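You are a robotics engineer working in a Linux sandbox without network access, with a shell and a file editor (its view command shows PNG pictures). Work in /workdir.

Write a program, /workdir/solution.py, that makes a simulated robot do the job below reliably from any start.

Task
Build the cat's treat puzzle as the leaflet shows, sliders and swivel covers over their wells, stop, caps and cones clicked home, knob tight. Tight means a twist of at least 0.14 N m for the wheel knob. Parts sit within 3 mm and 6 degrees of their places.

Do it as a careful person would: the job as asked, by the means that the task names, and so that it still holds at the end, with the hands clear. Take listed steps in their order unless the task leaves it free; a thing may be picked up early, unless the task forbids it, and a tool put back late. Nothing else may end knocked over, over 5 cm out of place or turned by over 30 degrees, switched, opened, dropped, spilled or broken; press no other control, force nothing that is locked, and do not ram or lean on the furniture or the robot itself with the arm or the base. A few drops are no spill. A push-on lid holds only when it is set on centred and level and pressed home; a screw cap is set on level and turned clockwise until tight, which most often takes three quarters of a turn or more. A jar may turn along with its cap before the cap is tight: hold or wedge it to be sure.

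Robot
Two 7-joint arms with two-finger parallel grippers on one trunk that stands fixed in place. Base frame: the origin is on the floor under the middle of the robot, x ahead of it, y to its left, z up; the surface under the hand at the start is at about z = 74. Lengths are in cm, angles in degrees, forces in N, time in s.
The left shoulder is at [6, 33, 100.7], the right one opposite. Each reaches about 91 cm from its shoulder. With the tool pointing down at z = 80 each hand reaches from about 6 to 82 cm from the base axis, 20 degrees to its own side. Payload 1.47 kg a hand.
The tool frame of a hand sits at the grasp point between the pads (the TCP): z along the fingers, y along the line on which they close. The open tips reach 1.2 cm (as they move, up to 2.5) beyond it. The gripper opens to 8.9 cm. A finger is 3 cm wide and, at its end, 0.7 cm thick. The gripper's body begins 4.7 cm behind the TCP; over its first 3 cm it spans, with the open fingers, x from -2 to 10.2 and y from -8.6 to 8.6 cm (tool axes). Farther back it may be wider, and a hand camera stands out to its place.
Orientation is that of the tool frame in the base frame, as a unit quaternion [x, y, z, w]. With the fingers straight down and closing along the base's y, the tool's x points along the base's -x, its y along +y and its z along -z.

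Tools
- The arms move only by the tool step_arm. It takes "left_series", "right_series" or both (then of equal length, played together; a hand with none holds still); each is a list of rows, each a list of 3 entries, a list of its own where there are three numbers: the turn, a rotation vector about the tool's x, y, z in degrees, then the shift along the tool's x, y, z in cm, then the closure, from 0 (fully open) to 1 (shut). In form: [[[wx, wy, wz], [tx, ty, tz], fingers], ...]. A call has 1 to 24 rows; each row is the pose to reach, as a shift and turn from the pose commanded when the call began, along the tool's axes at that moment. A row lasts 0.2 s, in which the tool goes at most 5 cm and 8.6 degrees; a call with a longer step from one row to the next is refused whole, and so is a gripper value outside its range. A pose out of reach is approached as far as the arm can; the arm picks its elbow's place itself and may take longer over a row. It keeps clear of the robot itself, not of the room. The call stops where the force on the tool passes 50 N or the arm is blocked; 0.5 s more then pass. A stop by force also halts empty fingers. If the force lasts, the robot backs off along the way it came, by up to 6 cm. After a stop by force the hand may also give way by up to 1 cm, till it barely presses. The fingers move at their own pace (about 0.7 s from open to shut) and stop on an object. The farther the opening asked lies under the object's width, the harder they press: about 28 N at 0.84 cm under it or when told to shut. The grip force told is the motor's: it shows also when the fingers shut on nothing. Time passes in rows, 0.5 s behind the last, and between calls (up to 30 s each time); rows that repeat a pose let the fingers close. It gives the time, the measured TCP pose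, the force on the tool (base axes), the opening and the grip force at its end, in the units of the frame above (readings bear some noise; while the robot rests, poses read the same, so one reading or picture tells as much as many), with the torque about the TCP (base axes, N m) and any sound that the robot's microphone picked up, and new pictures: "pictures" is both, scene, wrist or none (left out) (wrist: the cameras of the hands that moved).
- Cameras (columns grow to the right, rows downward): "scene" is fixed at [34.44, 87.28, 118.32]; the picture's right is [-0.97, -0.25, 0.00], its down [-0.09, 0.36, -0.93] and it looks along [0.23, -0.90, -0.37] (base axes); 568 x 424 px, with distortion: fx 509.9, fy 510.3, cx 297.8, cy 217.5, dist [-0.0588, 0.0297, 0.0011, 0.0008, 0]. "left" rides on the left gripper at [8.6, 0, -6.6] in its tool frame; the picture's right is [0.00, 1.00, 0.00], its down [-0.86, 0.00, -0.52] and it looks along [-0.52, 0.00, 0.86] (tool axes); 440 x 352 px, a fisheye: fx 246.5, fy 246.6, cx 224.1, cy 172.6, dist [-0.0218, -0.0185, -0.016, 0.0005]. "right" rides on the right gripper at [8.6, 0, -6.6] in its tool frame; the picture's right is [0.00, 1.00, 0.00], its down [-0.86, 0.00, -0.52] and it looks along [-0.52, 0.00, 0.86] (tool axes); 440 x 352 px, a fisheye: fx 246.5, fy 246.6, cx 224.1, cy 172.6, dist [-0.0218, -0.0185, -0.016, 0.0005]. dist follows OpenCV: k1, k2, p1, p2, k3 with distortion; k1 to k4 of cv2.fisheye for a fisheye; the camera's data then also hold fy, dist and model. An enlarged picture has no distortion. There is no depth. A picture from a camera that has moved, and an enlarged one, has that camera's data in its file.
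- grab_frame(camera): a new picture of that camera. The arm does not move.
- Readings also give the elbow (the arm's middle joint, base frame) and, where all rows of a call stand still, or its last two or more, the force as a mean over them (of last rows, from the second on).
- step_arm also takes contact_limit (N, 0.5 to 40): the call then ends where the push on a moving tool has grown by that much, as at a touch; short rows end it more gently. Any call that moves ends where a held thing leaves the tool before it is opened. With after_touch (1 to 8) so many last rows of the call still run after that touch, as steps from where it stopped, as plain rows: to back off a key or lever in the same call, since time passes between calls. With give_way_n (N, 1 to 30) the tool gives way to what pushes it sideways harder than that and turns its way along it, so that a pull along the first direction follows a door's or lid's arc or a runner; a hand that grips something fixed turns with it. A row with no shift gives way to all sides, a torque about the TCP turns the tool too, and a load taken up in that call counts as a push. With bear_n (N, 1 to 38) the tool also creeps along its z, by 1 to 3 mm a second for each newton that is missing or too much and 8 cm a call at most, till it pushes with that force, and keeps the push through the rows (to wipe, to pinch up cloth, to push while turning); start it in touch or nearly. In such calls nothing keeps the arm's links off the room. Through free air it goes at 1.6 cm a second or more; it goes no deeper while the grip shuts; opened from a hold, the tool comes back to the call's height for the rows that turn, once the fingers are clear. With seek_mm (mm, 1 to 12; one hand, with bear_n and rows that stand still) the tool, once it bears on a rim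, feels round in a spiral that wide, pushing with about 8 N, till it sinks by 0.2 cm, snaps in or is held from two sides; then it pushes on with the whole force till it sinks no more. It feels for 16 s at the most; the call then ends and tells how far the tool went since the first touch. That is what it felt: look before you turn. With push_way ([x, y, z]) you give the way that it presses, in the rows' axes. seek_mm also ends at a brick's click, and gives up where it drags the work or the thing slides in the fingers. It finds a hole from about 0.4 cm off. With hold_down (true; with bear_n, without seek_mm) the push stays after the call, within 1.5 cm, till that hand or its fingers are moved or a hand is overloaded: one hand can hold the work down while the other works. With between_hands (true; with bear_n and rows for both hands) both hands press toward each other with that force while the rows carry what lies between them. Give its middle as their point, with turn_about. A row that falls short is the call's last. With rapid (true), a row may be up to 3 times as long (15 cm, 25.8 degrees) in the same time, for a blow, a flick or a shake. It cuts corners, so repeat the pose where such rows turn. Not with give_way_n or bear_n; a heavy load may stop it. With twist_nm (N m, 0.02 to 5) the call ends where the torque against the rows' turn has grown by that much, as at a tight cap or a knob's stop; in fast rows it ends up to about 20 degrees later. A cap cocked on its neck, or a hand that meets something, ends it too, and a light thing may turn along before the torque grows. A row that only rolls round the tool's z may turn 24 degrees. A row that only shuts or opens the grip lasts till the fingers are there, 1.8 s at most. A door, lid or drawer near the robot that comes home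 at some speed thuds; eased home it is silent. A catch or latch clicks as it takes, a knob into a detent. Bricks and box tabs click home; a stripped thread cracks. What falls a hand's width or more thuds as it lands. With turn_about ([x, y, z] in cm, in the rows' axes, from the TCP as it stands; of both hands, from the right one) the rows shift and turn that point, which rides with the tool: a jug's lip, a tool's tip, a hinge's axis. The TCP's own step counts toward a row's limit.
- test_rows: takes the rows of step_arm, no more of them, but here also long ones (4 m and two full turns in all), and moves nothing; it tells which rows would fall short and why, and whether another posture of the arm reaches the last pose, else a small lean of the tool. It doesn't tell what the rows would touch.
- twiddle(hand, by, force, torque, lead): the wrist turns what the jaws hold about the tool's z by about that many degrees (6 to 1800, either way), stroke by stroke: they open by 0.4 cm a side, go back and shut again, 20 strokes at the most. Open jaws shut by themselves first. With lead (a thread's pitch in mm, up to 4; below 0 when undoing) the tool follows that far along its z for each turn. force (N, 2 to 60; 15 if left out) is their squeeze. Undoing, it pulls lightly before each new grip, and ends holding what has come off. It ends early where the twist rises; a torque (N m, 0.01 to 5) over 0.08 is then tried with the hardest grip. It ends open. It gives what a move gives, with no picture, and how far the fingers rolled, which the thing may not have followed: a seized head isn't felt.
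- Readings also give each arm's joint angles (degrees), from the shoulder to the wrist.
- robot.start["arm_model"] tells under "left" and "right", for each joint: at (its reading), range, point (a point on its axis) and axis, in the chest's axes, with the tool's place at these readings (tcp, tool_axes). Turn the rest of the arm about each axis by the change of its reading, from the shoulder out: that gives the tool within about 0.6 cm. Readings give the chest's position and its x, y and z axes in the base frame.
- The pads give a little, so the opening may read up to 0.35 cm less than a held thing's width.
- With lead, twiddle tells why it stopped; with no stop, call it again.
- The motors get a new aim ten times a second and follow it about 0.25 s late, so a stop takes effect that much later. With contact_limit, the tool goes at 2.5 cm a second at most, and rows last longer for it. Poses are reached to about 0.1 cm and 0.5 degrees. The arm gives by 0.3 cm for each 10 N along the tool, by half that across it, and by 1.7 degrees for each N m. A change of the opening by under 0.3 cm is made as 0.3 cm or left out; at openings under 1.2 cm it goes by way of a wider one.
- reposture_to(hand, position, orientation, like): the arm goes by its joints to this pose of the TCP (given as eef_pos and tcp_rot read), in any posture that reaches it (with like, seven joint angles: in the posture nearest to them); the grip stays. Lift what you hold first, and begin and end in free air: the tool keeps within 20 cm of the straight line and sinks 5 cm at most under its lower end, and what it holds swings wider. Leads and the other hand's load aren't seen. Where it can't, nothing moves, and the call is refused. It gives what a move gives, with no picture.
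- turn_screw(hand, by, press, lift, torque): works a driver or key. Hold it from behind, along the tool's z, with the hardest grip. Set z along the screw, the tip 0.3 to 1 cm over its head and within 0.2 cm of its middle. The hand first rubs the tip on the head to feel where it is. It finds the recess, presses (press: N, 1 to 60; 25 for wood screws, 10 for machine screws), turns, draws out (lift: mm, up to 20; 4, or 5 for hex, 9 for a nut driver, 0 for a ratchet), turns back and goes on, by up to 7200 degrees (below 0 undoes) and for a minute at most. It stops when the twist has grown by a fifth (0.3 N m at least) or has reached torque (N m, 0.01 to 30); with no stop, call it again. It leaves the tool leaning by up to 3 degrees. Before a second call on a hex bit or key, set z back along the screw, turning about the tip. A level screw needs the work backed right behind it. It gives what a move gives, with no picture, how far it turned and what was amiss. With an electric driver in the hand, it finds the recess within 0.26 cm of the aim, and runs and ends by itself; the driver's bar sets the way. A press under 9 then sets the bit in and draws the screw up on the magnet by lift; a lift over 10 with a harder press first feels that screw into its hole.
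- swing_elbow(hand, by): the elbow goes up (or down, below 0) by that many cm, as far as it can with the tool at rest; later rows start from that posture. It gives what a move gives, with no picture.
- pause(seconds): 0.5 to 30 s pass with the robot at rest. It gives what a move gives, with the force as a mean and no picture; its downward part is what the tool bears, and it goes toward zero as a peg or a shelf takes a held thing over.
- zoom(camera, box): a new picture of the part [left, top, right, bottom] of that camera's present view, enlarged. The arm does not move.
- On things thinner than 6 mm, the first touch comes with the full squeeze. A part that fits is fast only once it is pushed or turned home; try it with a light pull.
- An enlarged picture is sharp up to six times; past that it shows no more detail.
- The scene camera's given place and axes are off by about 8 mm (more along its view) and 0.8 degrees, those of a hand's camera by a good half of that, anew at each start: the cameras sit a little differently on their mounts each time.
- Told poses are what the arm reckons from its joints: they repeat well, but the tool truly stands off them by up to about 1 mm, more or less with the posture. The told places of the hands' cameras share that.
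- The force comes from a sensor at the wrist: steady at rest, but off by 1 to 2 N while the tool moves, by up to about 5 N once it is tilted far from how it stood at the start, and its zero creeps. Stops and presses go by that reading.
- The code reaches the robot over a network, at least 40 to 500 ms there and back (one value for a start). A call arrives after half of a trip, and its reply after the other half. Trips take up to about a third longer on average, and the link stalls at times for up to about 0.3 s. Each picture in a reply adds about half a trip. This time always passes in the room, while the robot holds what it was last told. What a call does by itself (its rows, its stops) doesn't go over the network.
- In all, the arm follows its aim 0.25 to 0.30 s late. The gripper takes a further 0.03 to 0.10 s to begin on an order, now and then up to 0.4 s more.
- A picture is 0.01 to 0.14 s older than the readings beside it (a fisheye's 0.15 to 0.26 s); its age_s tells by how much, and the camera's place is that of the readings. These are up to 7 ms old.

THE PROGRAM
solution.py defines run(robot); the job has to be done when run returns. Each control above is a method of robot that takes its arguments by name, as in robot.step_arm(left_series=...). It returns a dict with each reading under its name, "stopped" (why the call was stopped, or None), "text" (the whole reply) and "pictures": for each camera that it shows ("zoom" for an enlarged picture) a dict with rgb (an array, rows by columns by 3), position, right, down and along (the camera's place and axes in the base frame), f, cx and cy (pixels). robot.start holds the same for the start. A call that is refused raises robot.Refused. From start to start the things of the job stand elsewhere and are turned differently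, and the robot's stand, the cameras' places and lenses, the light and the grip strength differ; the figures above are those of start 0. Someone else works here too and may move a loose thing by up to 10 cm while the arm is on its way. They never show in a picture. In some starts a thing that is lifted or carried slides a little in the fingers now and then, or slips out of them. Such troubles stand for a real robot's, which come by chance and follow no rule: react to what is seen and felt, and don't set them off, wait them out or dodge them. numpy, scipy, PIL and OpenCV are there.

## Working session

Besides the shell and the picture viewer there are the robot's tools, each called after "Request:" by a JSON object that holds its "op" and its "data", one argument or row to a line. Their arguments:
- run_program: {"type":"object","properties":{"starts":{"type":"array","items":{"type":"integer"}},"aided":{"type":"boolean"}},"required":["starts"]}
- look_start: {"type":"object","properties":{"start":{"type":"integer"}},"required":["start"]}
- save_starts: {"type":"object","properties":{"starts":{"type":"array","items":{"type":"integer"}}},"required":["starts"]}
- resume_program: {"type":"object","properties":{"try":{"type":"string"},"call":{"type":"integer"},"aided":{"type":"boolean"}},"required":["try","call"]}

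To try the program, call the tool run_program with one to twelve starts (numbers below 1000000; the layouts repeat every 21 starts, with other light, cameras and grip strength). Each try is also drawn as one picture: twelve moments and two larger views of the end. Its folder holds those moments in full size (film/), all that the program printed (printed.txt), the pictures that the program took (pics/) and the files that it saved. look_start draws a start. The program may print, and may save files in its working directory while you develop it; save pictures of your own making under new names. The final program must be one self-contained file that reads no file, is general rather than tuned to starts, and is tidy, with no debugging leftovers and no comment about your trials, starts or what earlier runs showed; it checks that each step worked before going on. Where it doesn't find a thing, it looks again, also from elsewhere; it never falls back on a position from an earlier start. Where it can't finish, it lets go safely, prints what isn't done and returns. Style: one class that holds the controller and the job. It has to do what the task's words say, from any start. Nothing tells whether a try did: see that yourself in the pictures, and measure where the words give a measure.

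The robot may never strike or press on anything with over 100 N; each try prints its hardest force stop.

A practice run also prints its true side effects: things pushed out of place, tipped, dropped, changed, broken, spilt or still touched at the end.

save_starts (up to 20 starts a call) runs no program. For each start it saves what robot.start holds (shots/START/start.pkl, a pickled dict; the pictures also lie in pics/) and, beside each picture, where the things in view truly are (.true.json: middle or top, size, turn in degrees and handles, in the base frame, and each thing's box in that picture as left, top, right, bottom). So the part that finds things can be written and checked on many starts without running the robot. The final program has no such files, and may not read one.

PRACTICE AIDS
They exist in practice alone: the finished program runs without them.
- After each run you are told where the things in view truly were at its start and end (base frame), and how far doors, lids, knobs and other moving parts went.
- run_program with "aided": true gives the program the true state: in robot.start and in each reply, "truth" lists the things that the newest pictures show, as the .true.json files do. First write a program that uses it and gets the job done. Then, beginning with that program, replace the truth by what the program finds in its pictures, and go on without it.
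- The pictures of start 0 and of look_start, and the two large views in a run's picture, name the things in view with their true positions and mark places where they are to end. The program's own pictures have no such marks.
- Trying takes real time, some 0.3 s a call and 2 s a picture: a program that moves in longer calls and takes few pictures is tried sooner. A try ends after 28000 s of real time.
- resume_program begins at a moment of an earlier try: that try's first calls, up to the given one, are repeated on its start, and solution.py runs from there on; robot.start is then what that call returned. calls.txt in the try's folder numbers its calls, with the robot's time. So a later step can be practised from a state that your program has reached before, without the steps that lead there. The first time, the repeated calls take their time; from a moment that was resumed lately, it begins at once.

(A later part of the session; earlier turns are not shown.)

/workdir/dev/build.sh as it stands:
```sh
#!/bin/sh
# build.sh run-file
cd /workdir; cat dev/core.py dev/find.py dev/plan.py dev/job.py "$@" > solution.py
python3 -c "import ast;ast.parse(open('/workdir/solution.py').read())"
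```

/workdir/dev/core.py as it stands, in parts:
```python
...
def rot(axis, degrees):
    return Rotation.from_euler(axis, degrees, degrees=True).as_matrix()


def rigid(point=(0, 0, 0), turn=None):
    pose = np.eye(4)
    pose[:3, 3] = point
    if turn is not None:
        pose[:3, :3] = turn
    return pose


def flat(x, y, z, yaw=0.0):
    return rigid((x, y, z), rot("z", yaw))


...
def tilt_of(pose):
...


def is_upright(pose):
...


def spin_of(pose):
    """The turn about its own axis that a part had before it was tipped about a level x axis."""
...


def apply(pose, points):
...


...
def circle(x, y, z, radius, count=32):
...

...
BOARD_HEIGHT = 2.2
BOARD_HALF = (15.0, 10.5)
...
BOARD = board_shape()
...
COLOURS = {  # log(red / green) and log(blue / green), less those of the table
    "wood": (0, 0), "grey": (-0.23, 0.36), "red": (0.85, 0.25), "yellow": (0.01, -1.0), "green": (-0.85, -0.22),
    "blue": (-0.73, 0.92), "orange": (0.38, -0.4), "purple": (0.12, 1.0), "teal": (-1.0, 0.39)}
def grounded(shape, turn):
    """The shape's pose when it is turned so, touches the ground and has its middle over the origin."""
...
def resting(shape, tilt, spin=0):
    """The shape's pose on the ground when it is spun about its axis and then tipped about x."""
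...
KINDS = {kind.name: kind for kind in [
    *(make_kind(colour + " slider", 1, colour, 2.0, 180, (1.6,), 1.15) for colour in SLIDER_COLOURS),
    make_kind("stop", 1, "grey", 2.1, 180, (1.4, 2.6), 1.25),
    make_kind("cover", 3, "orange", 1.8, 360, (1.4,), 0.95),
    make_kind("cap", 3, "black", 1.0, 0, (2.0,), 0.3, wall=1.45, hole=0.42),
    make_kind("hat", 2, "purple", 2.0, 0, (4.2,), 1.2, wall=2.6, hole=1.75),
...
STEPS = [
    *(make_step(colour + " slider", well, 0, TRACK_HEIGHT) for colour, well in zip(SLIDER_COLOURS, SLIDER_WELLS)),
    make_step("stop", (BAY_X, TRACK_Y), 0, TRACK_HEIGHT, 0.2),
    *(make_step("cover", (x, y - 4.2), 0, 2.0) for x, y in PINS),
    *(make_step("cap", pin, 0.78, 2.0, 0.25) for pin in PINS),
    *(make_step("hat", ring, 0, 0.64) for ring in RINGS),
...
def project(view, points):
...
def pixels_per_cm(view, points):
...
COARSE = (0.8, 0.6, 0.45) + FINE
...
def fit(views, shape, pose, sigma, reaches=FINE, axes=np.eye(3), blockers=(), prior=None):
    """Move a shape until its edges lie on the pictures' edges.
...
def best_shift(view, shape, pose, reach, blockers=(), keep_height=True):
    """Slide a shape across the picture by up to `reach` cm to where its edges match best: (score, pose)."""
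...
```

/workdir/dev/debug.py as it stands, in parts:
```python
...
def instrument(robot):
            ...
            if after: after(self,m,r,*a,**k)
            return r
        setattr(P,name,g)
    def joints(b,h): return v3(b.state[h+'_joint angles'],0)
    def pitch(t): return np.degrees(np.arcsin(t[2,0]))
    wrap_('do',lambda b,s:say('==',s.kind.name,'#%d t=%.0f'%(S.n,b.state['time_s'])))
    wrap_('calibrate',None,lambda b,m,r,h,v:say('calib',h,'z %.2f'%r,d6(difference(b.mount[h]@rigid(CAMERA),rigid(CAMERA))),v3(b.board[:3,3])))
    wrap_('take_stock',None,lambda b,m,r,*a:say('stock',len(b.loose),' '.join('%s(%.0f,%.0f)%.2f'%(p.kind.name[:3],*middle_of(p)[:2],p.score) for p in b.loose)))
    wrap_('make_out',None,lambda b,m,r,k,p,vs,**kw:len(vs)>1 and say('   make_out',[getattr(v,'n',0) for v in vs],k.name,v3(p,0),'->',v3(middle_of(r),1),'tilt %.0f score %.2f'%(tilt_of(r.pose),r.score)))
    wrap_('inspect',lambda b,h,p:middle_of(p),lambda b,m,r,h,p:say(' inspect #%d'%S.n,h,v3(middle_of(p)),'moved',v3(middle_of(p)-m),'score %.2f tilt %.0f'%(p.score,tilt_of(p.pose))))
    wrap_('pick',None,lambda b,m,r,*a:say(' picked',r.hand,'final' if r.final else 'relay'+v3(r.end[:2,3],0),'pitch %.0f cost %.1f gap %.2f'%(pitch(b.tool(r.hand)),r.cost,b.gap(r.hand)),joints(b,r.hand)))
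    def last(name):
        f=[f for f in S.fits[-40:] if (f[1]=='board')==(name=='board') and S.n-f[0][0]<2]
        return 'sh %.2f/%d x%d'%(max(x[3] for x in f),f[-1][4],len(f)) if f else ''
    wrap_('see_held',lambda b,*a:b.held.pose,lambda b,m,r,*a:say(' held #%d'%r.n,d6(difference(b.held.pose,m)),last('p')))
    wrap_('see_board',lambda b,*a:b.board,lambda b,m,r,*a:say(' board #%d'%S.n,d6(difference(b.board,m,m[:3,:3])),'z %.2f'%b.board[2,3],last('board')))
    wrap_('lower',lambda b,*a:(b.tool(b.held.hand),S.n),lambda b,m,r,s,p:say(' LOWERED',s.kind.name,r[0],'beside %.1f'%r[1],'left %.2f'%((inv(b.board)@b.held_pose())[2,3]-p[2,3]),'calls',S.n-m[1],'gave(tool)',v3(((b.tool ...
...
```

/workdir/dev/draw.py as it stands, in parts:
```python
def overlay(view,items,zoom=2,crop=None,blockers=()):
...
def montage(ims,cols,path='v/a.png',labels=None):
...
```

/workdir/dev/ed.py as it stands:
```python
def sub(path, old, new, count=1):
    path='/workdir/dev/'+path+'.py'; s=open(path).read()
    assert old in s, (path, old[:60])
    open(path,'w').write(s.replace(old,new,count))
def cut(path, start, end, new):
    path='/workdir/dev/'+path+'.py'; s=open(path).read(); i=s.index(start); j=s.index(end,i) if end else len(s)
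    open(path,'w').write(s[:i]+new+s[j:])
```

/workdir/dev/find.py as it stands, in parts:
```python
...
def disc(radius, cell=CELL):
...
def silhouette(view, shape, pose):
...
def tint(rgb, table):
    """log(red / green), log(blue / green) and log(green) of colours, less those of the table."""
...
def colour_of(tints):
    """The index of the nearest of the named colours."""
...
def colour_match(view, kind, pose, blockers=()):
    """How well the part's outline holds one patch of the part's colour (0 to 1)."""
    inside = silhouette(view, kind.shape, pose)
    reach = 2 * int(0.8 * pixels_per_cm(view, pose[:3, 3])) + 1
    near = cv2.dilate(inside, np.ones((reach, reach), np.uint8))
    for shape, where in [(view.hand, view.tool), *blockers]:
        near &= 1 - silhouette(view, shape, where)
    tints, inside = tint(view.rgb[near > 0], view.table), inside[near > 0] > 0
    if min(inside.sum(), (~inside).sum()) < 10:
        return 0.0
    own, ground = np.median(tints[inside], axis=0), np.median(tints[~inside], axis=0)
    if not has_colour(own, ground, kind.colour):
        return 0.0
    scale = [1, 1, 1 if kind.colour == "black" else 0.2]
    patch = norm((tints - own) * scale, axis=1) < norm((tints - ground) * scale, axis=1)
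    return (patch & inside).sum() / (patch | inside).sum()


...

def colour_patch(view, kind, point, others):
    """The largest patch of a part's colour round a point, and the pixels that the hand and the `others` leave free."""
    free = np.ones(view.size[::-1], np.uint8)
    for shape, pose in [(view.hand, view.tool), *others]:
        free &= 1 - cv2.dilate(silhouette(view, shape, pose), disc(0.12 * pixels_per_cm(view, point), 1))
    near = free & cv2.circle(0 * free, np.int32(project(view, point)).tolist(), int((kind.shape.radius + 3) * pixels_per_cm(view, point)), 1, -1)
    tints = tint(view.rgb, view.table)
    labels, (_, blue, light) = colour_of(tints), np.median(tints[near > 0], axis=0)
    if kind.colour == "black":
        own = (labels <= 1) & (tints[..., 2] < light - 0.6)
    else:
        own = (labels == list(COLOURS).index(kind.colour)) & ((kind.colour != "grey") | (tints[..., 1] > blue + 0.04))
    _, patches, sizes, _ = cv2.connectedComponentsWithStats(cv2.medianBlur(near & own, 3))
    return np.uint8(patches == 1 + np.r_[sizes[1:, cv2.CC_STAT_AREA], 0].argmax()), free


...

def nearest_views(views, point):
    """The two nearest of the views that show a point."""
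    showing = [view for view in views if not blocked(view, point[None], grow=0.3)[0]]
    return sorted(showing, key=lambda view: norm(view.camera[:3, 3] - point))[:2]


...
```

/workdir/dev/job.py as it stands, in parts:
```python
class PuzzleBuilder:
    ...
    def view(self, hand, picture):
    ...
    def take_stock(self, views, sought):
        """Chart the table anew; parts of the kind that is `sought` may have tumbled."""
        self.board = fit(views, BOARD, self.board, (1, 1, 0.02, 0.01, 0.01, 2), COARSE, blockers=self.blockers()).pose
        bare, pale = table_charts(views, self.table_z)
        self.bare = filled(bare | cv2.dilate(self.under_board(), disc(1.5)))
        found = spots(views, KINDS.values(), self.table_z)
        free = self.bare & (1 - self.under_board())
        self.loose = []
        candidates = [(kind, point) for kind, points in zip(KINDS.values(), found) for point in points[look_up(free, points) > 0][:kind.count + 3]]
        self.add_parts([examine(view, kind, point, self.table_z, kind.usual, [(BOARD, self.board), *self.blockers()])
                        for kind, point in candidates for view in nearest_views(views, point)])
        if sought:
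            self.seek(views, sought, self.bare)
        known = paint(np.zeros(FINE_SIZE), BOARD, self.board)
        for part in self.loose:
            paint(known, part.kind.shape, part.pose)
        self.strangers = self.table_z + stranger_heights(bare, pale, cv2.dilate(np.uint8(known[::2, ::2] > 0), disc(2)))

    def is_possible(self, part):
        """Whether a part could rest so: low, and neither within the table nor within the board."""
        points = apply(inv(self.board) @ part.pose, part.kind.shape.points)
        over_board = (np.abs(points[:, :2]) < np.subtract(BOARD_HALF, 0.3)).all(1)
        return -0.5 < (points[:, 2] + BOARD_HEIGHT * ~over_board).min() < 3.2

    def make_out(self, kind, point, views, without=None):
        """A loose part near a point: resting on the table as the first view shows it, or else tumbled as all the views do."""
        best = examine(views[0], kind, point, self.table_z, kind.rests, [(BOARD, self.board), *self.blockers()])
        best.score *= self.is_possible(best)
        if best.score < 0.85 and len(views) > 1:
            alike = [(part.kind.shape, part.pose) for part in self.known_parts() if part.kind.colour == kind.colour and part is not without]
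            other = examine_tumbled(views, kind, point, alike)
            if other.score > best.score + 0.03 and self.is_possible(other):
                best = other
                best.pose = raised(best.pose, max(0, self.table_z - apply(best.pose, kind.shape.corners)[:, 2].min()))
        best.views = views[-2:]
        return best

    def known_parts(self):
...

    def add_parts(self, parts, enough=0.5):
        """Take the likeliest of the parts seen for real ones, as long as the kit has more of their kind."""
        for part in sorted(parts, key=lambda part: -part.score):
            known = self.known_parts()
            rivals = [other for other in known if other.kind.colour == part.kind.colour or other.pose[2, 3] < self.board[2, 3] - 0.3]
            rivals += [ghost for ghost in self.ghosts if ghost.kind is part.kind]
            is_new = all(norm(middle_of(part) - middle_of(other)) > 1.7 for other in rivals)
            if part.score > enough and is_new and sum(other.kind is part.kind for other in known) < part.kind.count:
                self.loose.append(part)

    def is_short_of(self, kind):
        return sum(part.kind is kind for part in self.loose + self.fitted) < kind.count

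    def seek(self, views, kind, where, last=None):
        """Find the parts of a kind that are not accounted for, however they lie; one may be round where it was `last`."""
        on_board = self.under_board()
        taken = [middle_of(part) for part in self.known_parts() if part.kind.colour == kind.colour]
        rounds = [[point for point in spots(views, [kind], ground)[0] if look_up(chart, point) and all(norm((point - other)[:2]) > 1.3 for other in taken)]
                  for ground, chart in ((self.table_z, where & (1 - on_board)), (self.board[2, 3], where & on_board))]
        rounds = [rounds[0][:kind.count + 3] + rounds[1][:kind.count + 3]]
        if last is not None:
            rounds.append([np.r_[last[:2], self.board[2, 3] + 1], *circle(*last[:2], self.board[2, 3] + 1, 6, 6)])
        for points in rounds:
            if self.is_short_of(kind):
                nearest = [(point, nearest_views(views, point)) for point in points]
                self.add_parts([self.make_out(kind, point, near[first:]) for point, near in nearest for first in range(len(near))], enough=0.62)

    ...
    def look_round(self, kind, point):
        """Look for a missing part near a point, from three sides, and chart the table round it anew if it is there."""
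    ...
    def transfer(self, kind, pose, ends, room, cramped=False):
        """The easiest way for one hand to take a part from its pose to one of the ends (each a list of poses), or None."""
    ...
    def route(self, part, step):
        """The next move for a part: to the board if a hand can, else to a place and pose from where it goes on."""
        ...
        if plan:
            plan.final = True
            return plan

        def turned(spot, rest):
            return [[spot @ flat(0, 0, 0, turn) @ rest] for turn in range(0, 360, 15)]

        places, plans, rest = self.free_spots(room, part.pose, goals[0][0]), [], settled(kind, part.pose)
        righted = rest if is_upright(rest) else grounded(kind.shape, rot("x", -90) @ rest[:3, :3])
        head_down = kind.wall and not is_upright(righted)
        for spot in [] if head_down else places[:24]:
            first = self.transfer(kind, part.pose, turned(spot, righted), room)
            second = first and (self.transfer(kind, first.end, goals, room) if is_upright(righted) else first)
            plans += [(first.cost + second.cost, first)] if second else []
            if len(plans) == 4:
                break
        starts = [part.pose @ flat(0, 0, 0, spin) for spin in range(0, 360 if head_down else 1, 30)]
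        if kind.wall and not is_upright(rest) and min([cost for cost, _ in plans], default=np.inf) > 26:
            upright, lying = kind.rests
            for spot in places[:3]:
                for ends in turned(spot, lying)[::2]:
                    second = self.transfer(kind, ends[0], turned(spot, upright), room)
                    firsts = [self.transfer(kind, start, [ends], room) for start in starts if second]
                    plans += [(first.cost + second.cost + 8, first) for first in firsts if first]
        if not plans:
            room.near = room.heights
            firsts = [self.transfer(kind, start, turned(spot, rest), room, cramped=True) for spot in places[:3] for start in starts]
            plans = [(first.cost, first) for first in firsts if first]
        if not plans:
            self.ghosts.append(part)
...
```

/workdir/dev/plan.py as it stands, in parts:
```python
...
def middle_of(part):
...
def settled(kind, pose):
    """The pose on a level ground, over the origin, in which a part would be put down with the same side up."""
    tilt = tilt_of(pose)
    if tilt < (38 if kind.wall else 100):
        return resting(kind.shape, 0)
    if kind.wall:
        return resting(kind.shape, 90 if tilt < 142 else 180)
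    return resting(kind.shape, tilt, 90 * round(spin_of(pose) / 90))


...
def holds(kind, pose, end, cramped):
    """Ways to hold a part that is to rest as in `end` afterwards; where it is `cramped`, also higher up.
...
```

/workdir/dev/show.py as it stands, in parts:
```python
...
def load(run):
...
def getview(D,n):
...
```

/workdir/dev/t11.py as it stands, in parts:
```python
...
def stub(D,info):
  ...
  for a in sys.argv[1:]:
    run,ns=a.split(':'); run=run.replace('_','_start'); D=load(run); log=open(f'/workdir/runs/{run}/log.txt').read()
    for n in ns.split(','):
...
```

View /workdir/v/a.png

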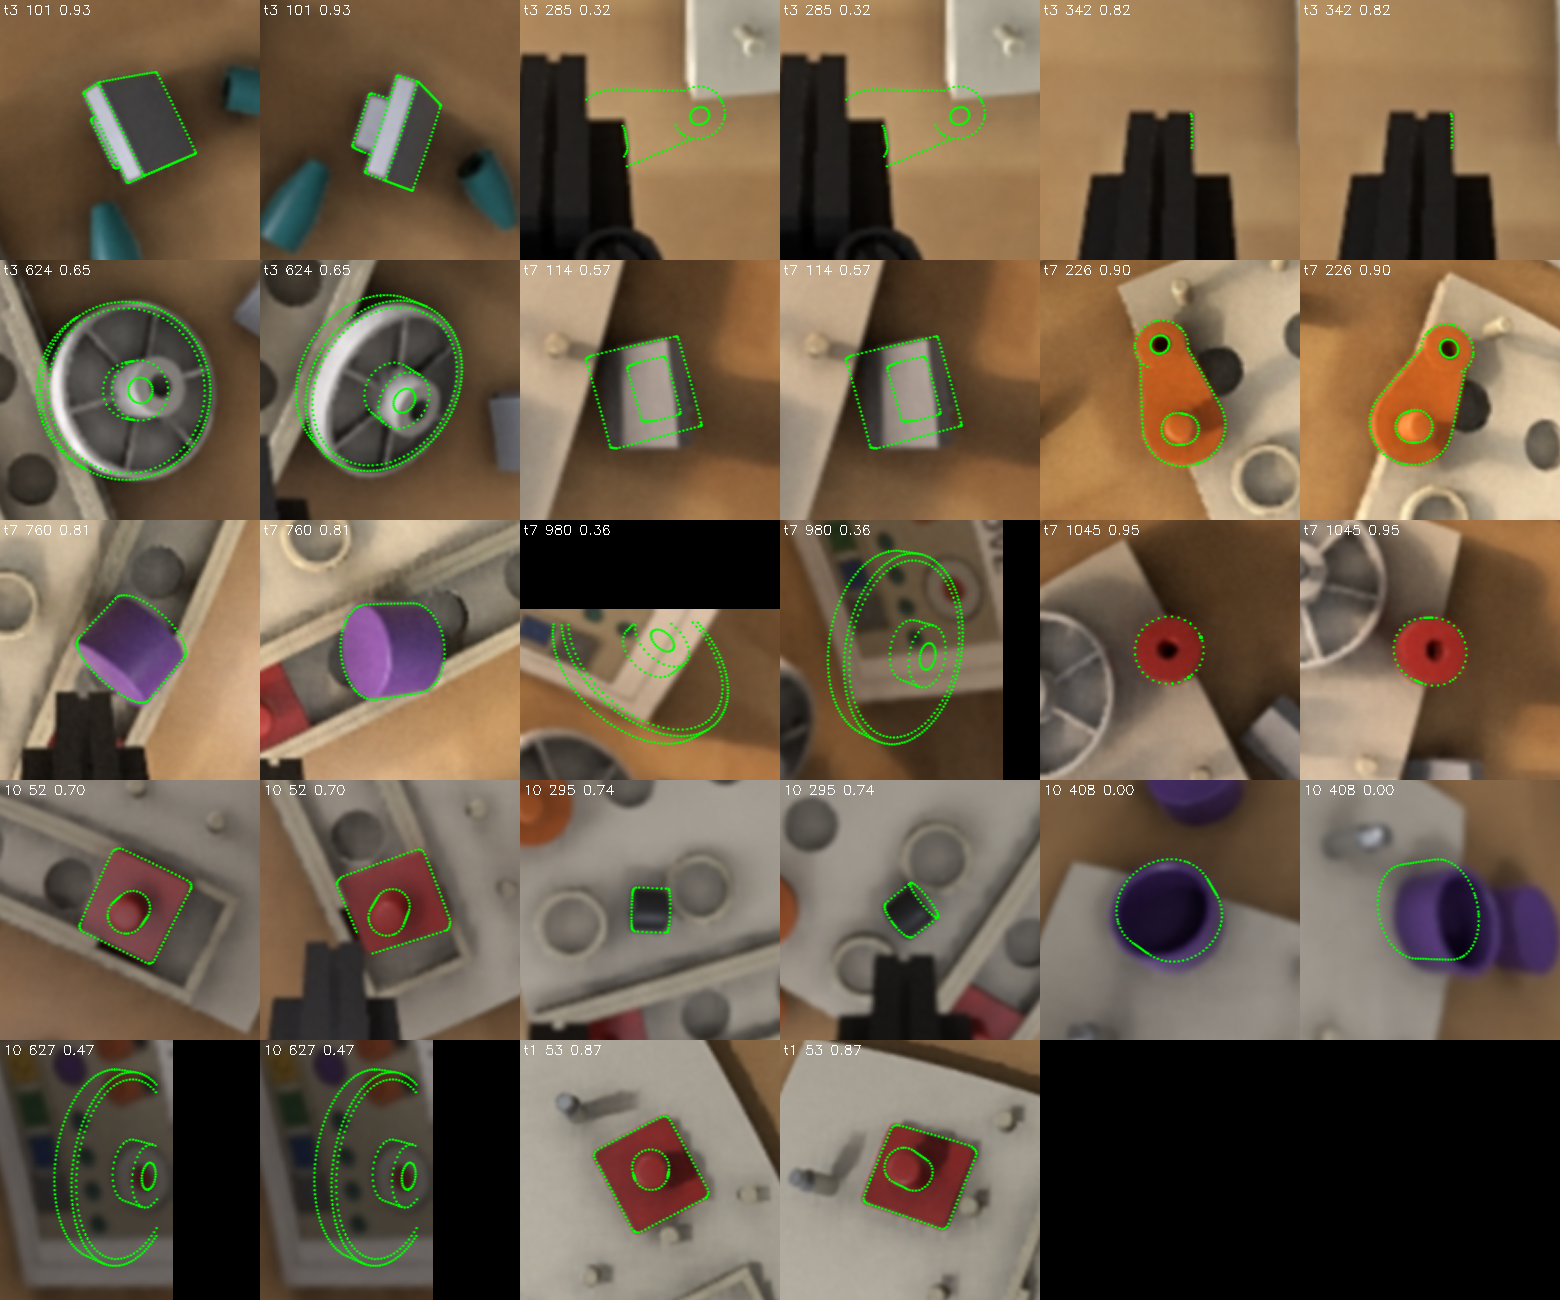

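```bash
cd /workdir; cat > /tmp/e4.py <<'EOF'
exec(open('/workdir/dev/ed.py').read())
cut('find','def colour_patch(','def nearest_views','''def colour_patch(view, kind, point, alike):
    """The largest patch of a part's colour round a point, and the pixels that the hand and the things `alike` in colour leave free."""
    free = np.ones(view.size[::-1], np.uint8)
    for shape, pose in [(view.hand, view.tool), *alike]:
        free &= 1 - cv2.dilate(silhouette(view, shape, pose), disc(0.15 * pixels_per_cm(view, point), 1))
    near = cv2.circle(0 * free, np.int32(project(view, point)).tolist(), int((kind.shape.radius + 3) * pixels_per_cm(view, point)), 1, -1)
    tints = tint(view.rgb, view.table)
    if kind.colour == "black":
        own = (colour_of(tints) <= 1) & (tints[..., 2] < np.median(tints[near > 0, 2]) - 0.6)
    else:
        own = colour_of(tints) == list(COLOURS).index(kind.colour)
    _, patches, sizes, _ = cv2.connectedComponentsWithStats(cv2.medianBlur(near & free & own, 3))
    return np.uint8(patches == 1 + np.r_[sizes[1:, cv2.CC_STAT_AREA], 0].argmax()), free


def triangulate(views, pixels, near):
    return least_squares(lambda p: np.concatenate([p - near, *(project(view, p) - pixel for view, pixel in zip(views, pixels))]), near).x


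def examine_tumbled(views, kind, point, alike):
    """The pose of a part that lies any way round near a point, from its colour and edges in several views, with a score from 0 to 1."""
    shape, patches = kind.shape, [colour_patch(view, kind, point, alike) for view in views]
    if min(patch.sum() for patch, _ in patches) > 30:
        point = triangulate(views, [np.argwhere(patch).mean(0)[::-1] for patch, _ in patches], point)
    elif not alike:
        return Record(kind=kind, pose=rigid(point), score=0.0)

    def overlap(pose, unknown):
        """How well the outline holds the patches; where colour tells nothing, it counts as `unknown`."""
        outlines = [silhouette(view, shape, pose) for view in views]
        return np.mean([(cv2.countNonZero(outline & patch) + unknown * cv2.countNonZero(outline & ~free)) / (1 + cv2.countNonZero(outline | patch))
                        for outline, (patch, free) in zip(outlines, patches)])

    def shifted(pose):
        scores, poses = zip(*[best_shift(view, shape, pose, 2.5) for view in views])
        pixels = [project(view, moved[:3, 3]) for view, moved in zip(views, poses)]
        pose = rigid(triangulate(views, pixels, pose[:3, 3]), pose[:3, :3])
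        return np.mean(scores) * overlap(pose, 0.8), pose

    turns = [rot("ZXZ", (yaw, tilt, spin)) for tilt, spin in product(range(0, 91 if kind.hole else 136, 15), range(0, max(kind.period, 1), 20))
             for yaw in np.linspace(0, 360, 1 + int(22 * np.sin(np.radians(tilt))), endpoint=False)]
    guesses = sorted((rigid(point - turn @ shape.points.mean(0), turn) for turn in turns), key=lambda pose: tilt_of(pose) / 2000 - overlap(pose, 0.8))
    guesses = guesses[:10] + [pose for _, pose in sorted(map(shifted, guesses[:90]), key=lambda guess: -guess[0])[:14]]
    results = [fit(views, shape, pose, (0.6, 0.6, 0.6, 15, 15, 15), COARSE[2:]) for pose in guesses]
    score, pose = max(((np.sqrt(result.share * overlap(result.pose, result.share)), result.pose) for result in results), key=lambda entry: entry[0])
    return Record(kind=kind, pose=pose @ flat(0, 0, 0, 0 if kind.period else -spin_of(pose)), score=score)


''')
sub('find','''def nearest_views(views, point):
    """The two nearest of the views that show a point."""''','''def nearest_views(views, point):
    """The views that show a point, the nearest first."""''')
sub('find','''norm(view.camera[:3, 3] - point))[:2]''','''norm(view.camera[:3, 3] - point))''')
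sub('job','''for view in nearest_views(views, point)])''','''for view in nearest_views(views, point)[:2]])''')
sub('job','''nearest = [(point, nearest_views(views, point)) for point in points]
                self.add_parts([self.make_out(kind, point, near[first:]) for''','''nearest = [(point, nearest_views(views, point)[:3]) for point in points]
                self.add_parts([self.make_out(kind, point, near[first:first + 2]) for''')
sub('job','''            other = examine_tumbled(views, kind, point, alike)''','''            other = examine_tumbled(views, kind, point, alike + [(BOARD, self.board)] * (kind.colour == "grey"))''')
sub('find','''    tints, inside = tint(view.rgb[near > 0], view.table), inside[near > 0] > 0
    if min(inside.sum(), (~inside).sum()) < 10:''','''    tints, whole, inside = tint(view.rgb[near > 0], view.table), inside.sum(), inside[near > 0] > 0
    if min(inside.sum(), (~inside).sum()) < 10 or inside.sum() < 0.3 * whole:''')
EOF
python3 /tmp/e4.py; python3 dev/t11.py 015_3:98,282,339,622 015_7:111,224,757,978,1043 015_10:49,292,405,625 015_1:50,353
```

```text
_start3 101 stop 15s FOUND ['[ 60.1 -22.7  75.4]0.93/133'] others []
_start3 285 cover 44s FOUND [] others []
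_start3 342 cap 13s FOUND ['[40.2  3.6 77. ]0.80/92'] others ['[ 53.3 -16.3  76.7]0.43/37']
_start3 624 wheel 16s FOUND ['[ 49.9 -19.4  76.9]0.86/25'] others []
_start7 114 stop 20s FOUND ['[ 70.2 -24.1  75.8]0.91/118'] others ['[68.7 12.1 80.2]0.61/51']
_start7 226 cover 9s FOUND ['[76.9  8.4 77.4]0.90/4'] others []
_start7 760 hat 3s FOUND ['[64.6 -0.8 78.4]0.95/69'] others []
_start7 980 wheel 8s FOUND ['[ 80.5 -23.2  76.8]0.84/21'] others []
_start7 1045 knob 6s FOUND ['[ 76.5 -20.2  77.3]0.96/5'] others []
start10 52 red slider 5s FOUND ['[64.  -3.6 78.1]0.80/16'] others []
start10 295 cap 17s FOUND ['[68.5 11.  76.9]0.79/88'] others []
start10 408 hat 2s FOUND ['[ 74.4 -10.6  77.8]0.91/2'] others []
start10 627 wheel 35s FOUND ['[ 71.7 -14.1  76.8]0.79/23'] others []
_start1 53 red slider 5s FOUND ['[64.6  7.7 77.5]0.87/6'] others []
_start1 356 cone 3s FOUND ['[52.6 -2.9 77.7]0.88/81'] others []
```

View /workdir/v/a.png

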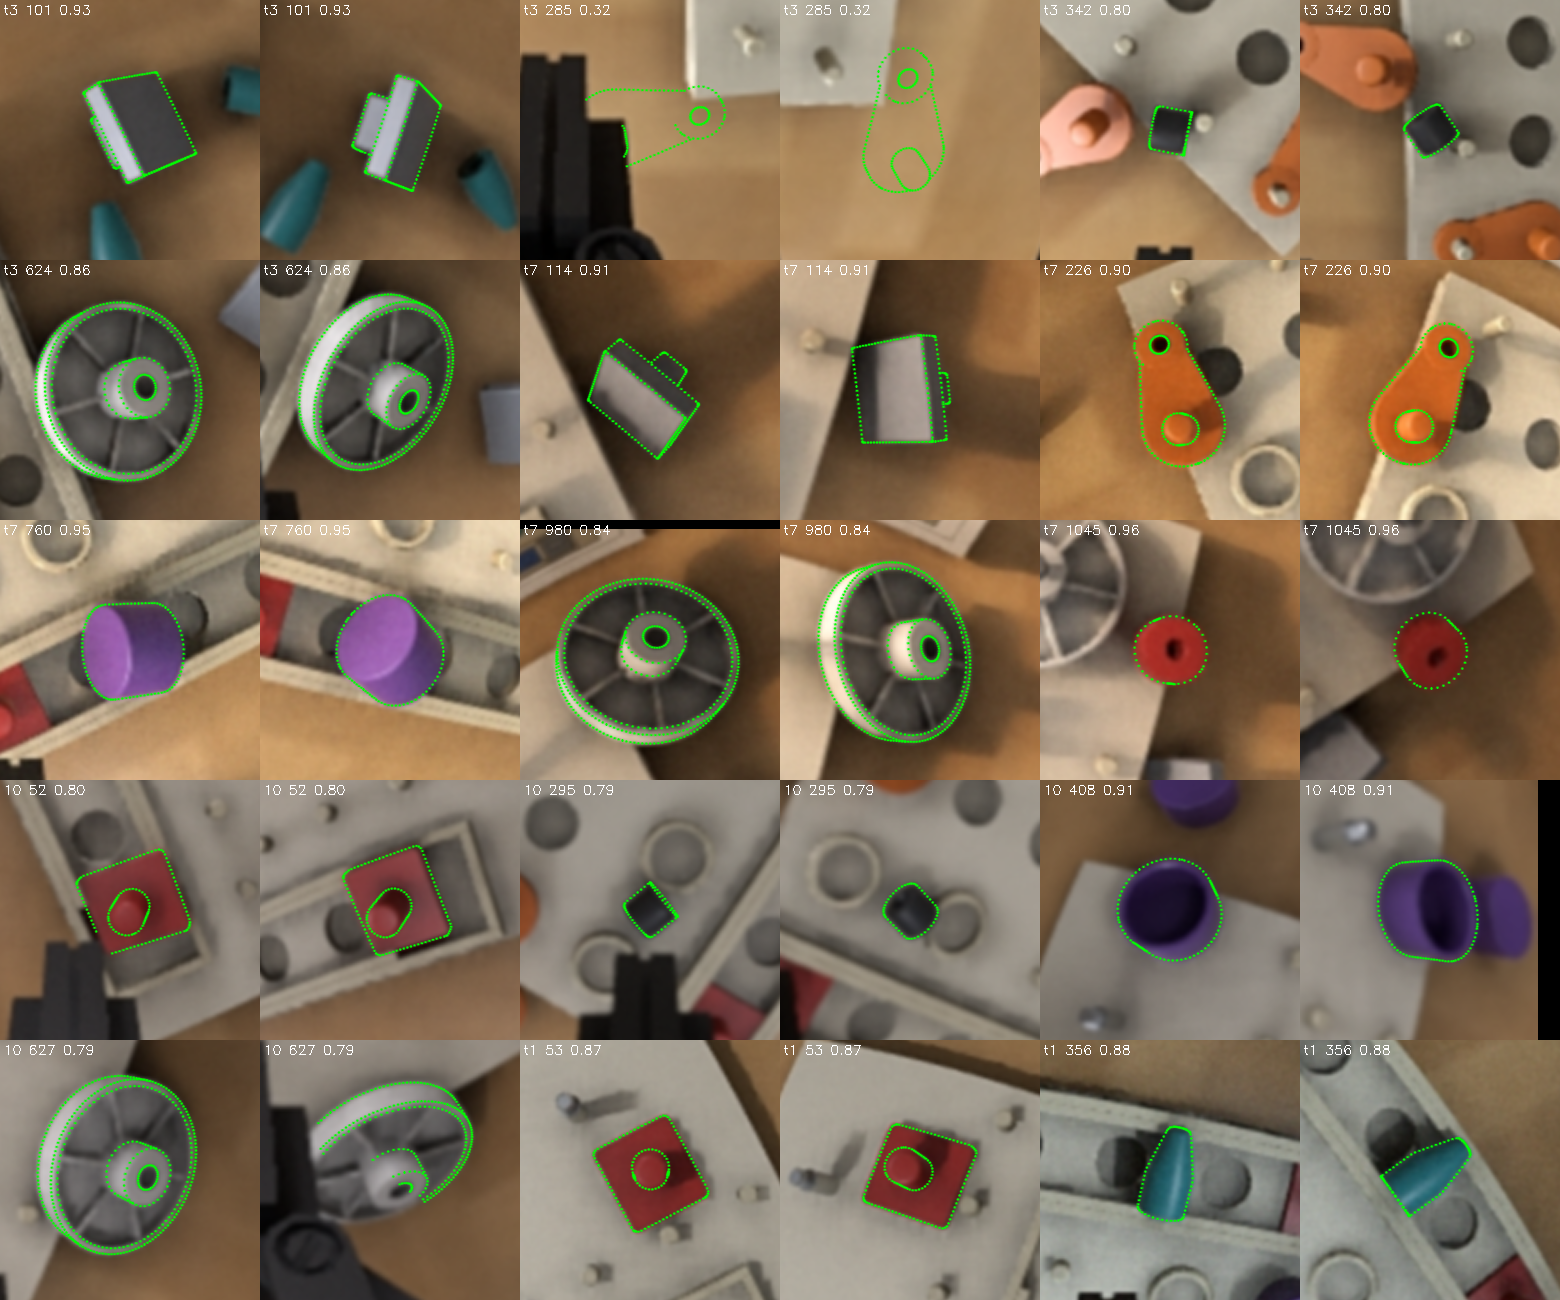

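```bash
cd /workdir; cat > /tmp/e5.py <<'EOF'
exec(open('/workdir/dev/ed.py').read())
cut('find','def colour_patch(','    near = cv2.circle','''def colour_patch(view, kind, point, alike):
    """The largest patch of a part's colour round a point, and the pixels in front of the things that are `alike` in colour."""
    free, unclear = 1 - silhouette(view, view.hand, view.tool), np.zeros(view.size[::-1], np.uint8)
    for shape, pose in alike:
        unclear |= silhouette(view, shape, pose)
    margin = disc(0.15 * pixels_per_cm(view, point), 1)
    free, unclear = cv2.erode(free, margin), free & cv2.dilate(unclear, margin)
''')
sub('find','near & free & own, 3','near & free & own & ~unclear, 3')
sub('find','0].argmax()), free','0].argmax()), unclear')
sub('find','cv2.countNonZero(outline & ~free)','cv2.countNonZero(outline & unclear)')
sub('find','for outline, (patch, free) in zip','for outline, (patch, unclear) in zip')
cut('job','    def is_possible(','    def make_out','''    def is_possible(self, part, without=None):
        """Whether a part could rest so: low, and not within the table, the board or a known part."""
        points = apply(inv(self.board) @ part.pose, part.kind.shape.points)
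        over_board = (np.abs(points[:, :2]) < np.subtract(BOARD_HALF, 0.3)).all(1)
        rivals = [other for other in self.known_parts() if other is not without]
        return (-0.5 < (points[:, 2] + BOARD_HEIGHT * ~over_board).min() < 3.2
                and all(norm(middle_of(part) - middle_of(other)) > (1.7 if other.kind.colour == part.kind.colour else 1.2) for other in rivals))

''')
sub('job','best.score *= self.is_possible(best)','best.score *= self.is_possible(best, without)')
sub('job','self.is_possible(other):','self.is_possible(other, without):')
cut('job','    def add_parts(','    def is_short_of','''    def add_parts(self, parts, enough=0.5):
        """Take the likeliest of the parts seen for real ones, as long as the kit has more of their kind."""
        for part in sorted(parts, key=lambda part: -part.score):
            is_ghost = any(ghost.kind is part.kind and norm(middle_of(part) - middle_of(ghost)) < 1.7 for ghost in self.ghosts)
            if part.score > enough and self.is_short_of(part.kind) and self.is_possible(part) and not is_ghost:
                self.loose.append(part)

''')
EOF
python3 /tmp/e5.py; cat > dev/t12.py <<'EOF'
exec(open('/workdir/dev/t11.py').read().split("if __name__")[0])
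rng=np.random.default_rng(1)
D=load('015_start3'); info=D['byn'][min(k for k in D['byn'] if k>101)]
for i,tilt,spin in ((4,133,0),(4,133,90),(4,118,90),(4,90,0),(0,121,0),(0,121,90),(5,128,90),(5,128,0),(5,150,180)):
    st=STEPS[i]; out=[]
    for k in range(7):
        b=stub(D,info); b.loose=[p for p in b.loose if p.kind.form!='cone']
        pose=flat(*[(60,-22.7),(50,-28),(70,-10)][k%3],74,rng.uniform(0,360))@resting(st.kind.shape,tilt,spin); part=Record(kind=st.kind,pose=pose,score=1,views=[]); b.loose.append(part)
        try: p=b.route(part,st); out.append('%d%s/%.0f'%(tilt_of(p.end),'c' if p.play<1 else '',p.cost))
        except RuntimeError: out.append('FAIL')
    print(st.kind.name,tilt,spin,len(holds(st.kind,pose,grounded(st.kind.shape,rot('x',-90)@settled(st.kind,pose)[:3,:3]),False)),out,flush=True)
EOF
python3 dev/t12.py; sed -n '/DROPPED #292/,/inspect #320/p' runs/015_start10/log.txt | grep -v make_out | cut -c1-150
```

```text
 DROPPED #292 cap [73.7 14.3 82.9] [-11.5   3.8   6.7]
!! travel #293 RuntimeError('the left arm was stopped: the held thing left the tool (test)')
 >> recover #293
 #294 r paus seconds=1 [35.98 -40.01 108.03] F [0.3 0.5 1.2] Tz -0.01 gap 6.98  
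 look_round #295 cap [74 14 80]
 found cap[68.4 10.9 77.0]0.74/96
  hole cap 0.96 False
 inspect #304 left [68.41 10.93 77.14] moved [-0.03 0.04 0.18] score 0.68 tilt 12
 #307 l step contact=6 [68.53 10.95 79.51] F [0.2 -0.5 0.5] Tz 0.01 gap 3.35  
!! grasp #308 RuntimeError('the fingers did not close on the cap')
 >> recover #308
 >> look_over_board #310
 parked left [12 32 23 90 -18 40 11]
!! inspect #320 RuntimeError('the cap is not where it was')Traceback (most recent call last):
  File "/workdir/dev/t12.py", line 1, in <module>
    exec(open('/workdir/dev/t11.py').read().split("if __name__")[0])
    ~~~~^^^^^^^^^^^^^^^^^^^^^^^^^^^^^^^^^^^^^^^^^^^^^^^^^^^^^^^^^^^^
  File "<string>", line 2
    exec(open('/workdir/dev/show.py').read().split("
                                                   ^
SyntaxError: unterminated string literal (detected at line 2)
```

```bash
cd /workdir; sed -i "1s/.*/exec(open('\/workdir\/dev\/t11.py').read().rsplit('if __name__',1)[0])/" dev/t12.py; python3 dev/t12.py
cat > dev/t13.py <<'EOF'
# replay of inspections with stereo views
exec(open('/workdir/dev/t11.py').read().rsplit('if __name__',1)[0])
ims=[];L=[]
for run in sys.argv[1:]:
    run=run.replace('_','_start'); D=load(run); log=open(f'/workdir/runs/{run}/log.txt').read(); done=set()
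    for m in re.finditer(r'make_out \[(\d+), (\d+), (\d+)\] ([a-z ]+) \[(.*?)\] -> (.*)',log):
        vs=[getview(D,int(m[i])) for i in (1,2,3)]; kind=KINDS[m[4]]; pt=np.array(m[5].split(),float); b=stub(D,vs[0].info)
        if vs[0].fisheye is not None or (m[4] in done) or (pt[2]<76 and 'tilt 0 score 0.9' in m[6]): continue
        done.add(m[4])
        part=min((p for p in b.loose if p.kind is kind),key=lambda p:norm(middle_of(p)-pt)); t=time.time()
        p=b.make_out(kind,middle_of(part),vs,without=part); c=middle_of(p)
        print(run[-7:],m[1],m[4],m[6],'| now',c.round(1),'tilt %.0f score %.2f %.0fs'%(tilt_of(p.pose),p.score,time.time()-t),flush=True)
        ims.append(overlay(vs[0],[(kind.shape,p.pose,(0,255,0))],.55)); L.append('%s %s %.2f'%(run[-2:],m[1],p.score))
montage(ims,7,labels=L)
EOF
python3 dev/t13.py 015_1 015_3 015_7 015_10
```

```text
stop 133 0 4 ['133c/2', 'FAIL', '133c/1', '43/14', '43/11', '133c/1', '133c/1']
stop 133 90 4 ['133c/0', 'FAIL', '43/10', '133c/0', 'FAIL', '133c/0', '133c/0']
stop 118 90 4 ['28/12', '118c/9', '118c/1', '118c/0', '118c/3', '118c/0', '118c/0']
stop 90 0 4 ['FAIL', 'FAIL', 'FAIL', 'FAIL', 'FAIL', 'FAIL', 'FAIL']
red slider 121 0 4 ['31/12', 'FAIL', '31/13', '31/12', 'FAIL', '121c/3', '121c/1']
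red slider 121 90 4 ['121c/0', 'FAIL', '31/12', '121c/0', 'FAIL', '121c/2', '121c/0']
cover 128 90 4 ['128c/1', '37/11', '128c/2', '128c/1', '128c/1', '128c/2', '37/11']
cover 128 0 4 ['128c/1', 'FAIL', '128c/5', '37/11', '37/106', '128c/0', '37/10']
cover 150 180 4 ['150c/0', '150c/0', '150c/0', '150c/1', '150c/9', '60/10', '150c/0']
_start1 65 red slider [64.6 7.4 77.6] tilt 1 score 0.86 | now [64.6  7.5 77.6] tilt 1 score 0.87 4s
_start1 136 stop [60.6 -9.5 75.4] tilt 1 score 0.91 | now [60.6 -9.4 75.4] tilt 1 score 0.91 0s
_start1 368 cone [52.4 -2.9 77.7] tilt 82 score 0.86 | now [52.5 -2.9 77.7] tilt 82 score 0.81 2s
_start1 436 wheel [57.0 -10.0 75.3] tilt 0 score 0.88 | now [ 57.  -10.   75.4] tilt 0 score 0.88 0s
_start1 476 knob [62.2 5.0 77.2] tilt 1 score 0.78 | now [62.3  5.  77.2] tilt 4 score 0.78 3s
_start3 109 stop [60.0 -22.6 75.4] tilt 133 score 0.92 | now [ 60.1 -22.7  75.4] tilt 133 score 0.95 4s
_start3 374 cap [44.7 -1.2 76.2] tilt 47 score 0.68 | now [43.8 -1.3 74.8] tilt 0 score 0.00 2s
_start3 632 wheel [49.9 -18.9 75.8] tilt 4 score 0.59 | now [ 49.9 -19.1  75.3] tilt 0 score 0.00 4s
_start3 855 knob [57.7 -12.6 77.0] tilt 3 score 0.84 | now [ 57.7 -12.6  77.2] tilt 2 score 0.83 2s
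_start7 65 red slider [62.3 -10.7 78.6] tilt 2 score 0.80 | now [ 62.4 -10.7  78.7] tilt 1 score 0.89 4s
_start7 211 stop [90.3 -22.7 75.3] tilt 0 score 0.44 | now [ 89.6 -23.   75.4] tilt 0 score 0.39 4s
_start7 782 hat [64.7 -0.7 78.6] tilt 73 score 0.88 | now [64.7 -0.7 78.7] tilt 72 score 0.94 3s
_start7 988 wheel [80.4 -22.9 75.8] tilt 6 score 0.64 | now [ 80.5 -23.4  76.5] tilt 15 score 0.61 4s
start10 63 red slider [64.2 -3.7 77.9] tilt 9 score 0.69 | now [64.  -3.6 78. ] tilt 15 score 0.72 4s
start10 201 stop [62.2 -5.2 78.2] tilt 18 score 0.79 | now [62.2 -5.1 78.1] tilt 21 score 0.67 4s
start10 304 cap [68.4 10.9 77.1] tilt 12 score 0.68 | now [68.4 11.1 77.1] tilt 89 score 0.70 2s
start10 430 hat [74.4 -10.6 77.7] tilt 0 score 0.93 | now [ 74.3 -10.6  77.8] tilt 0 score 0.93 3s
start10 635 wheel [71.9 -13.6 75.7] tilt 3 score 0.61 | now [ 71.4 -13.7  75.3] tilt 0 score 0.00 4s
start10 809 knob [72.7 -4.8 78.3] tilt 5 score 0.86 | now [72.7 -4.9 78.2] tilt 3 score 0.91 2s
```

View /workdir/v/a.png

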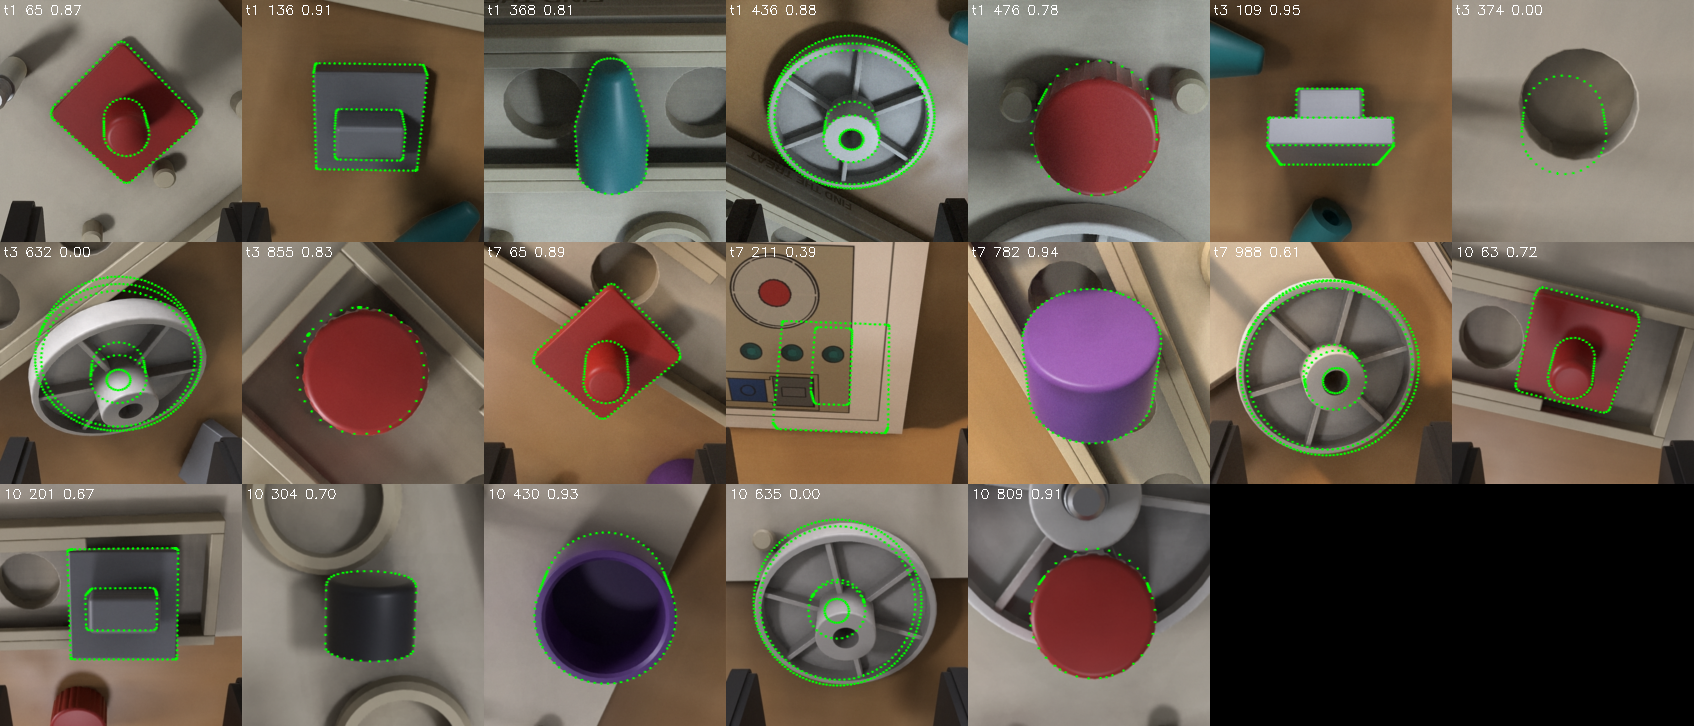

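```bash
cd /workdir; cat > /tmp/e6.py <<'EOF'
exec(open('/workdir/dev/ed.py').read())
sub('plan','(38 if kind.wall else 100)','(38 if kind.wall else 75)')
cut('job','        righted = rest if is_upright(rest)','        for spot in [] if head_down','''        head_down = kind.wall and tilt_of(rest) > 142
        lying = resting(kind.shape, 90) if head_down else rest
        righted = resting(kind.shape, max(0, tilt_of(lying) - 90), spin_of(lying))
''')
sub('job','''        if kind.wall and not is_upright(rest) and min([cost for cost, _ in plans], default=np.inf) > 26:
            upright, lying = kind.rests
''','''        if not is_upright(rest) and min([cost for cost, _ in plans], default=np.inf) > 26:
''')
sub('job','turned(spot, upright), room)','turned(spot, righted), room)')
sub('job','''(self.transfer(kind, first.end, goals, room) if is_upright(righted) else first)''','''(self.transfer(kind, first.end, goals, room) if tilt_of(righted) < 8 else first)''')
sub('find','def examine_tumbled(views, kind, point, alike):','def examine_tumbled(views, kind, point, alike, hints):')
sub('find','guesses = guesses[:10] + [pose','guesses = hints + guesses[:10] + [pose')
sub('job','''alike + [(BOARD, self.board)] * (kind.colour == "grey"))''','''alike + [(BOARD, self.board)] * (kind.colour == "grey"), [without.pose] if without else [])''')
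EOF
python3 /tmp/e6.py; sed -i 's/(50,-28)/(48,-34.5)/; s/b=stub(D,info);/b=stub(D,info); b.strangers[:]=74;/' dev/t12.py; python3 dev/t12.py
cat > dev/t14.py <<'EOF'
exec(open('/workdir/dev/t11.py').read().rsplit('if __name__',1)[0])
for run,n0,n1,pt in (('015_start3',624,632,(52,-9,83)),('015_start10',627,635,(74,-6,83)),('015_start7',980,988,(77,-14,83))):
    D=load(run); kind=KINDS['wheel']; vs=[getview(D,k) for k in [k for k in sorted(D['byn']) if k>n0][:3]]
    b=stub(D,vs[0].info); b.look_down=lambda *a:vs; b.look_round(kind,np.array(pt,float)); part=b.loose[-1]
    p=b.make_out(kind,middle_of(part),[getview(D,n1),*part.views],without=part)
    print(middle_of(part),part.score,tilt_of(part.pose),'->',middle_of(p),p.score,tilt_of(p.pose))
EOF
python3 dev/t14.py
```

```text
stop 133 0 4 ['133/2', '133/2', '133/1', '133/3', '42/11', '133/1', '133/2']
stop 133 90 4 ['133/0', '133/1', '42/10', '42/13', '133/1', '133/0', '42/13']
stop 118 90 4 ['28/12', '28/10', '118/1', '118/0', '118/0', '118/0', '28/12']
stop 90 0 4 ['0/13', '0/11', '0/12', '0/13', '0/15', '0/13', '0/13']
red slider 121 0 4 ['31/11', '121/3', '121/2', '31/11', '121/2', '121/3', '121/3']
red slider 121 90 4 ['121/2', '31/11', '31/12', '121/0', '31/11', '121/2', '121/1']
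cover 128 90 4 ['128/2', '128/1', '128/2', '128/2', '37/12', '128/2', '37/11']
cover 128 0 4 ['128/2', '128/2', '128/3', '37/11', '128/2', '128/0', '37/10']
cover 150 180 4 ['150/2', '150/1', '150/2', '150/1', '59/11', '59/10', '150/2']
[ 49.92 -19.39  76.88] 0.8570336016274882 24.52668799516655 -> [ 49.96 -19.41  76.92] 0.9119498415595664 25.31567365556105
[ 71.75 -14.05  76.83] 0.7543252379022701 21.75940526532303 -> [ 71.77 -14.06  76.86] 0.8378815416849892 24.392426179105765
[ 80.46 -23.2   76.75] 0.8415662659368006 20.540550816150926 -> [ 80.45 -23.31  76.7 ] 0.7947960953990398 19.671979568798072
```

```bash
cd /workdir; sed -i "s/lambda b,m,r,k,p,vs,\*\*kw:len(vs)>1 and/lambda b,m,r,k,p,vs,**kw:len(vs)>1 and r.score>.45 and/" dev/debug.py; sh dev/build.sh dev/debug.py dev/run_drop.py
```

```text
(no output)
```

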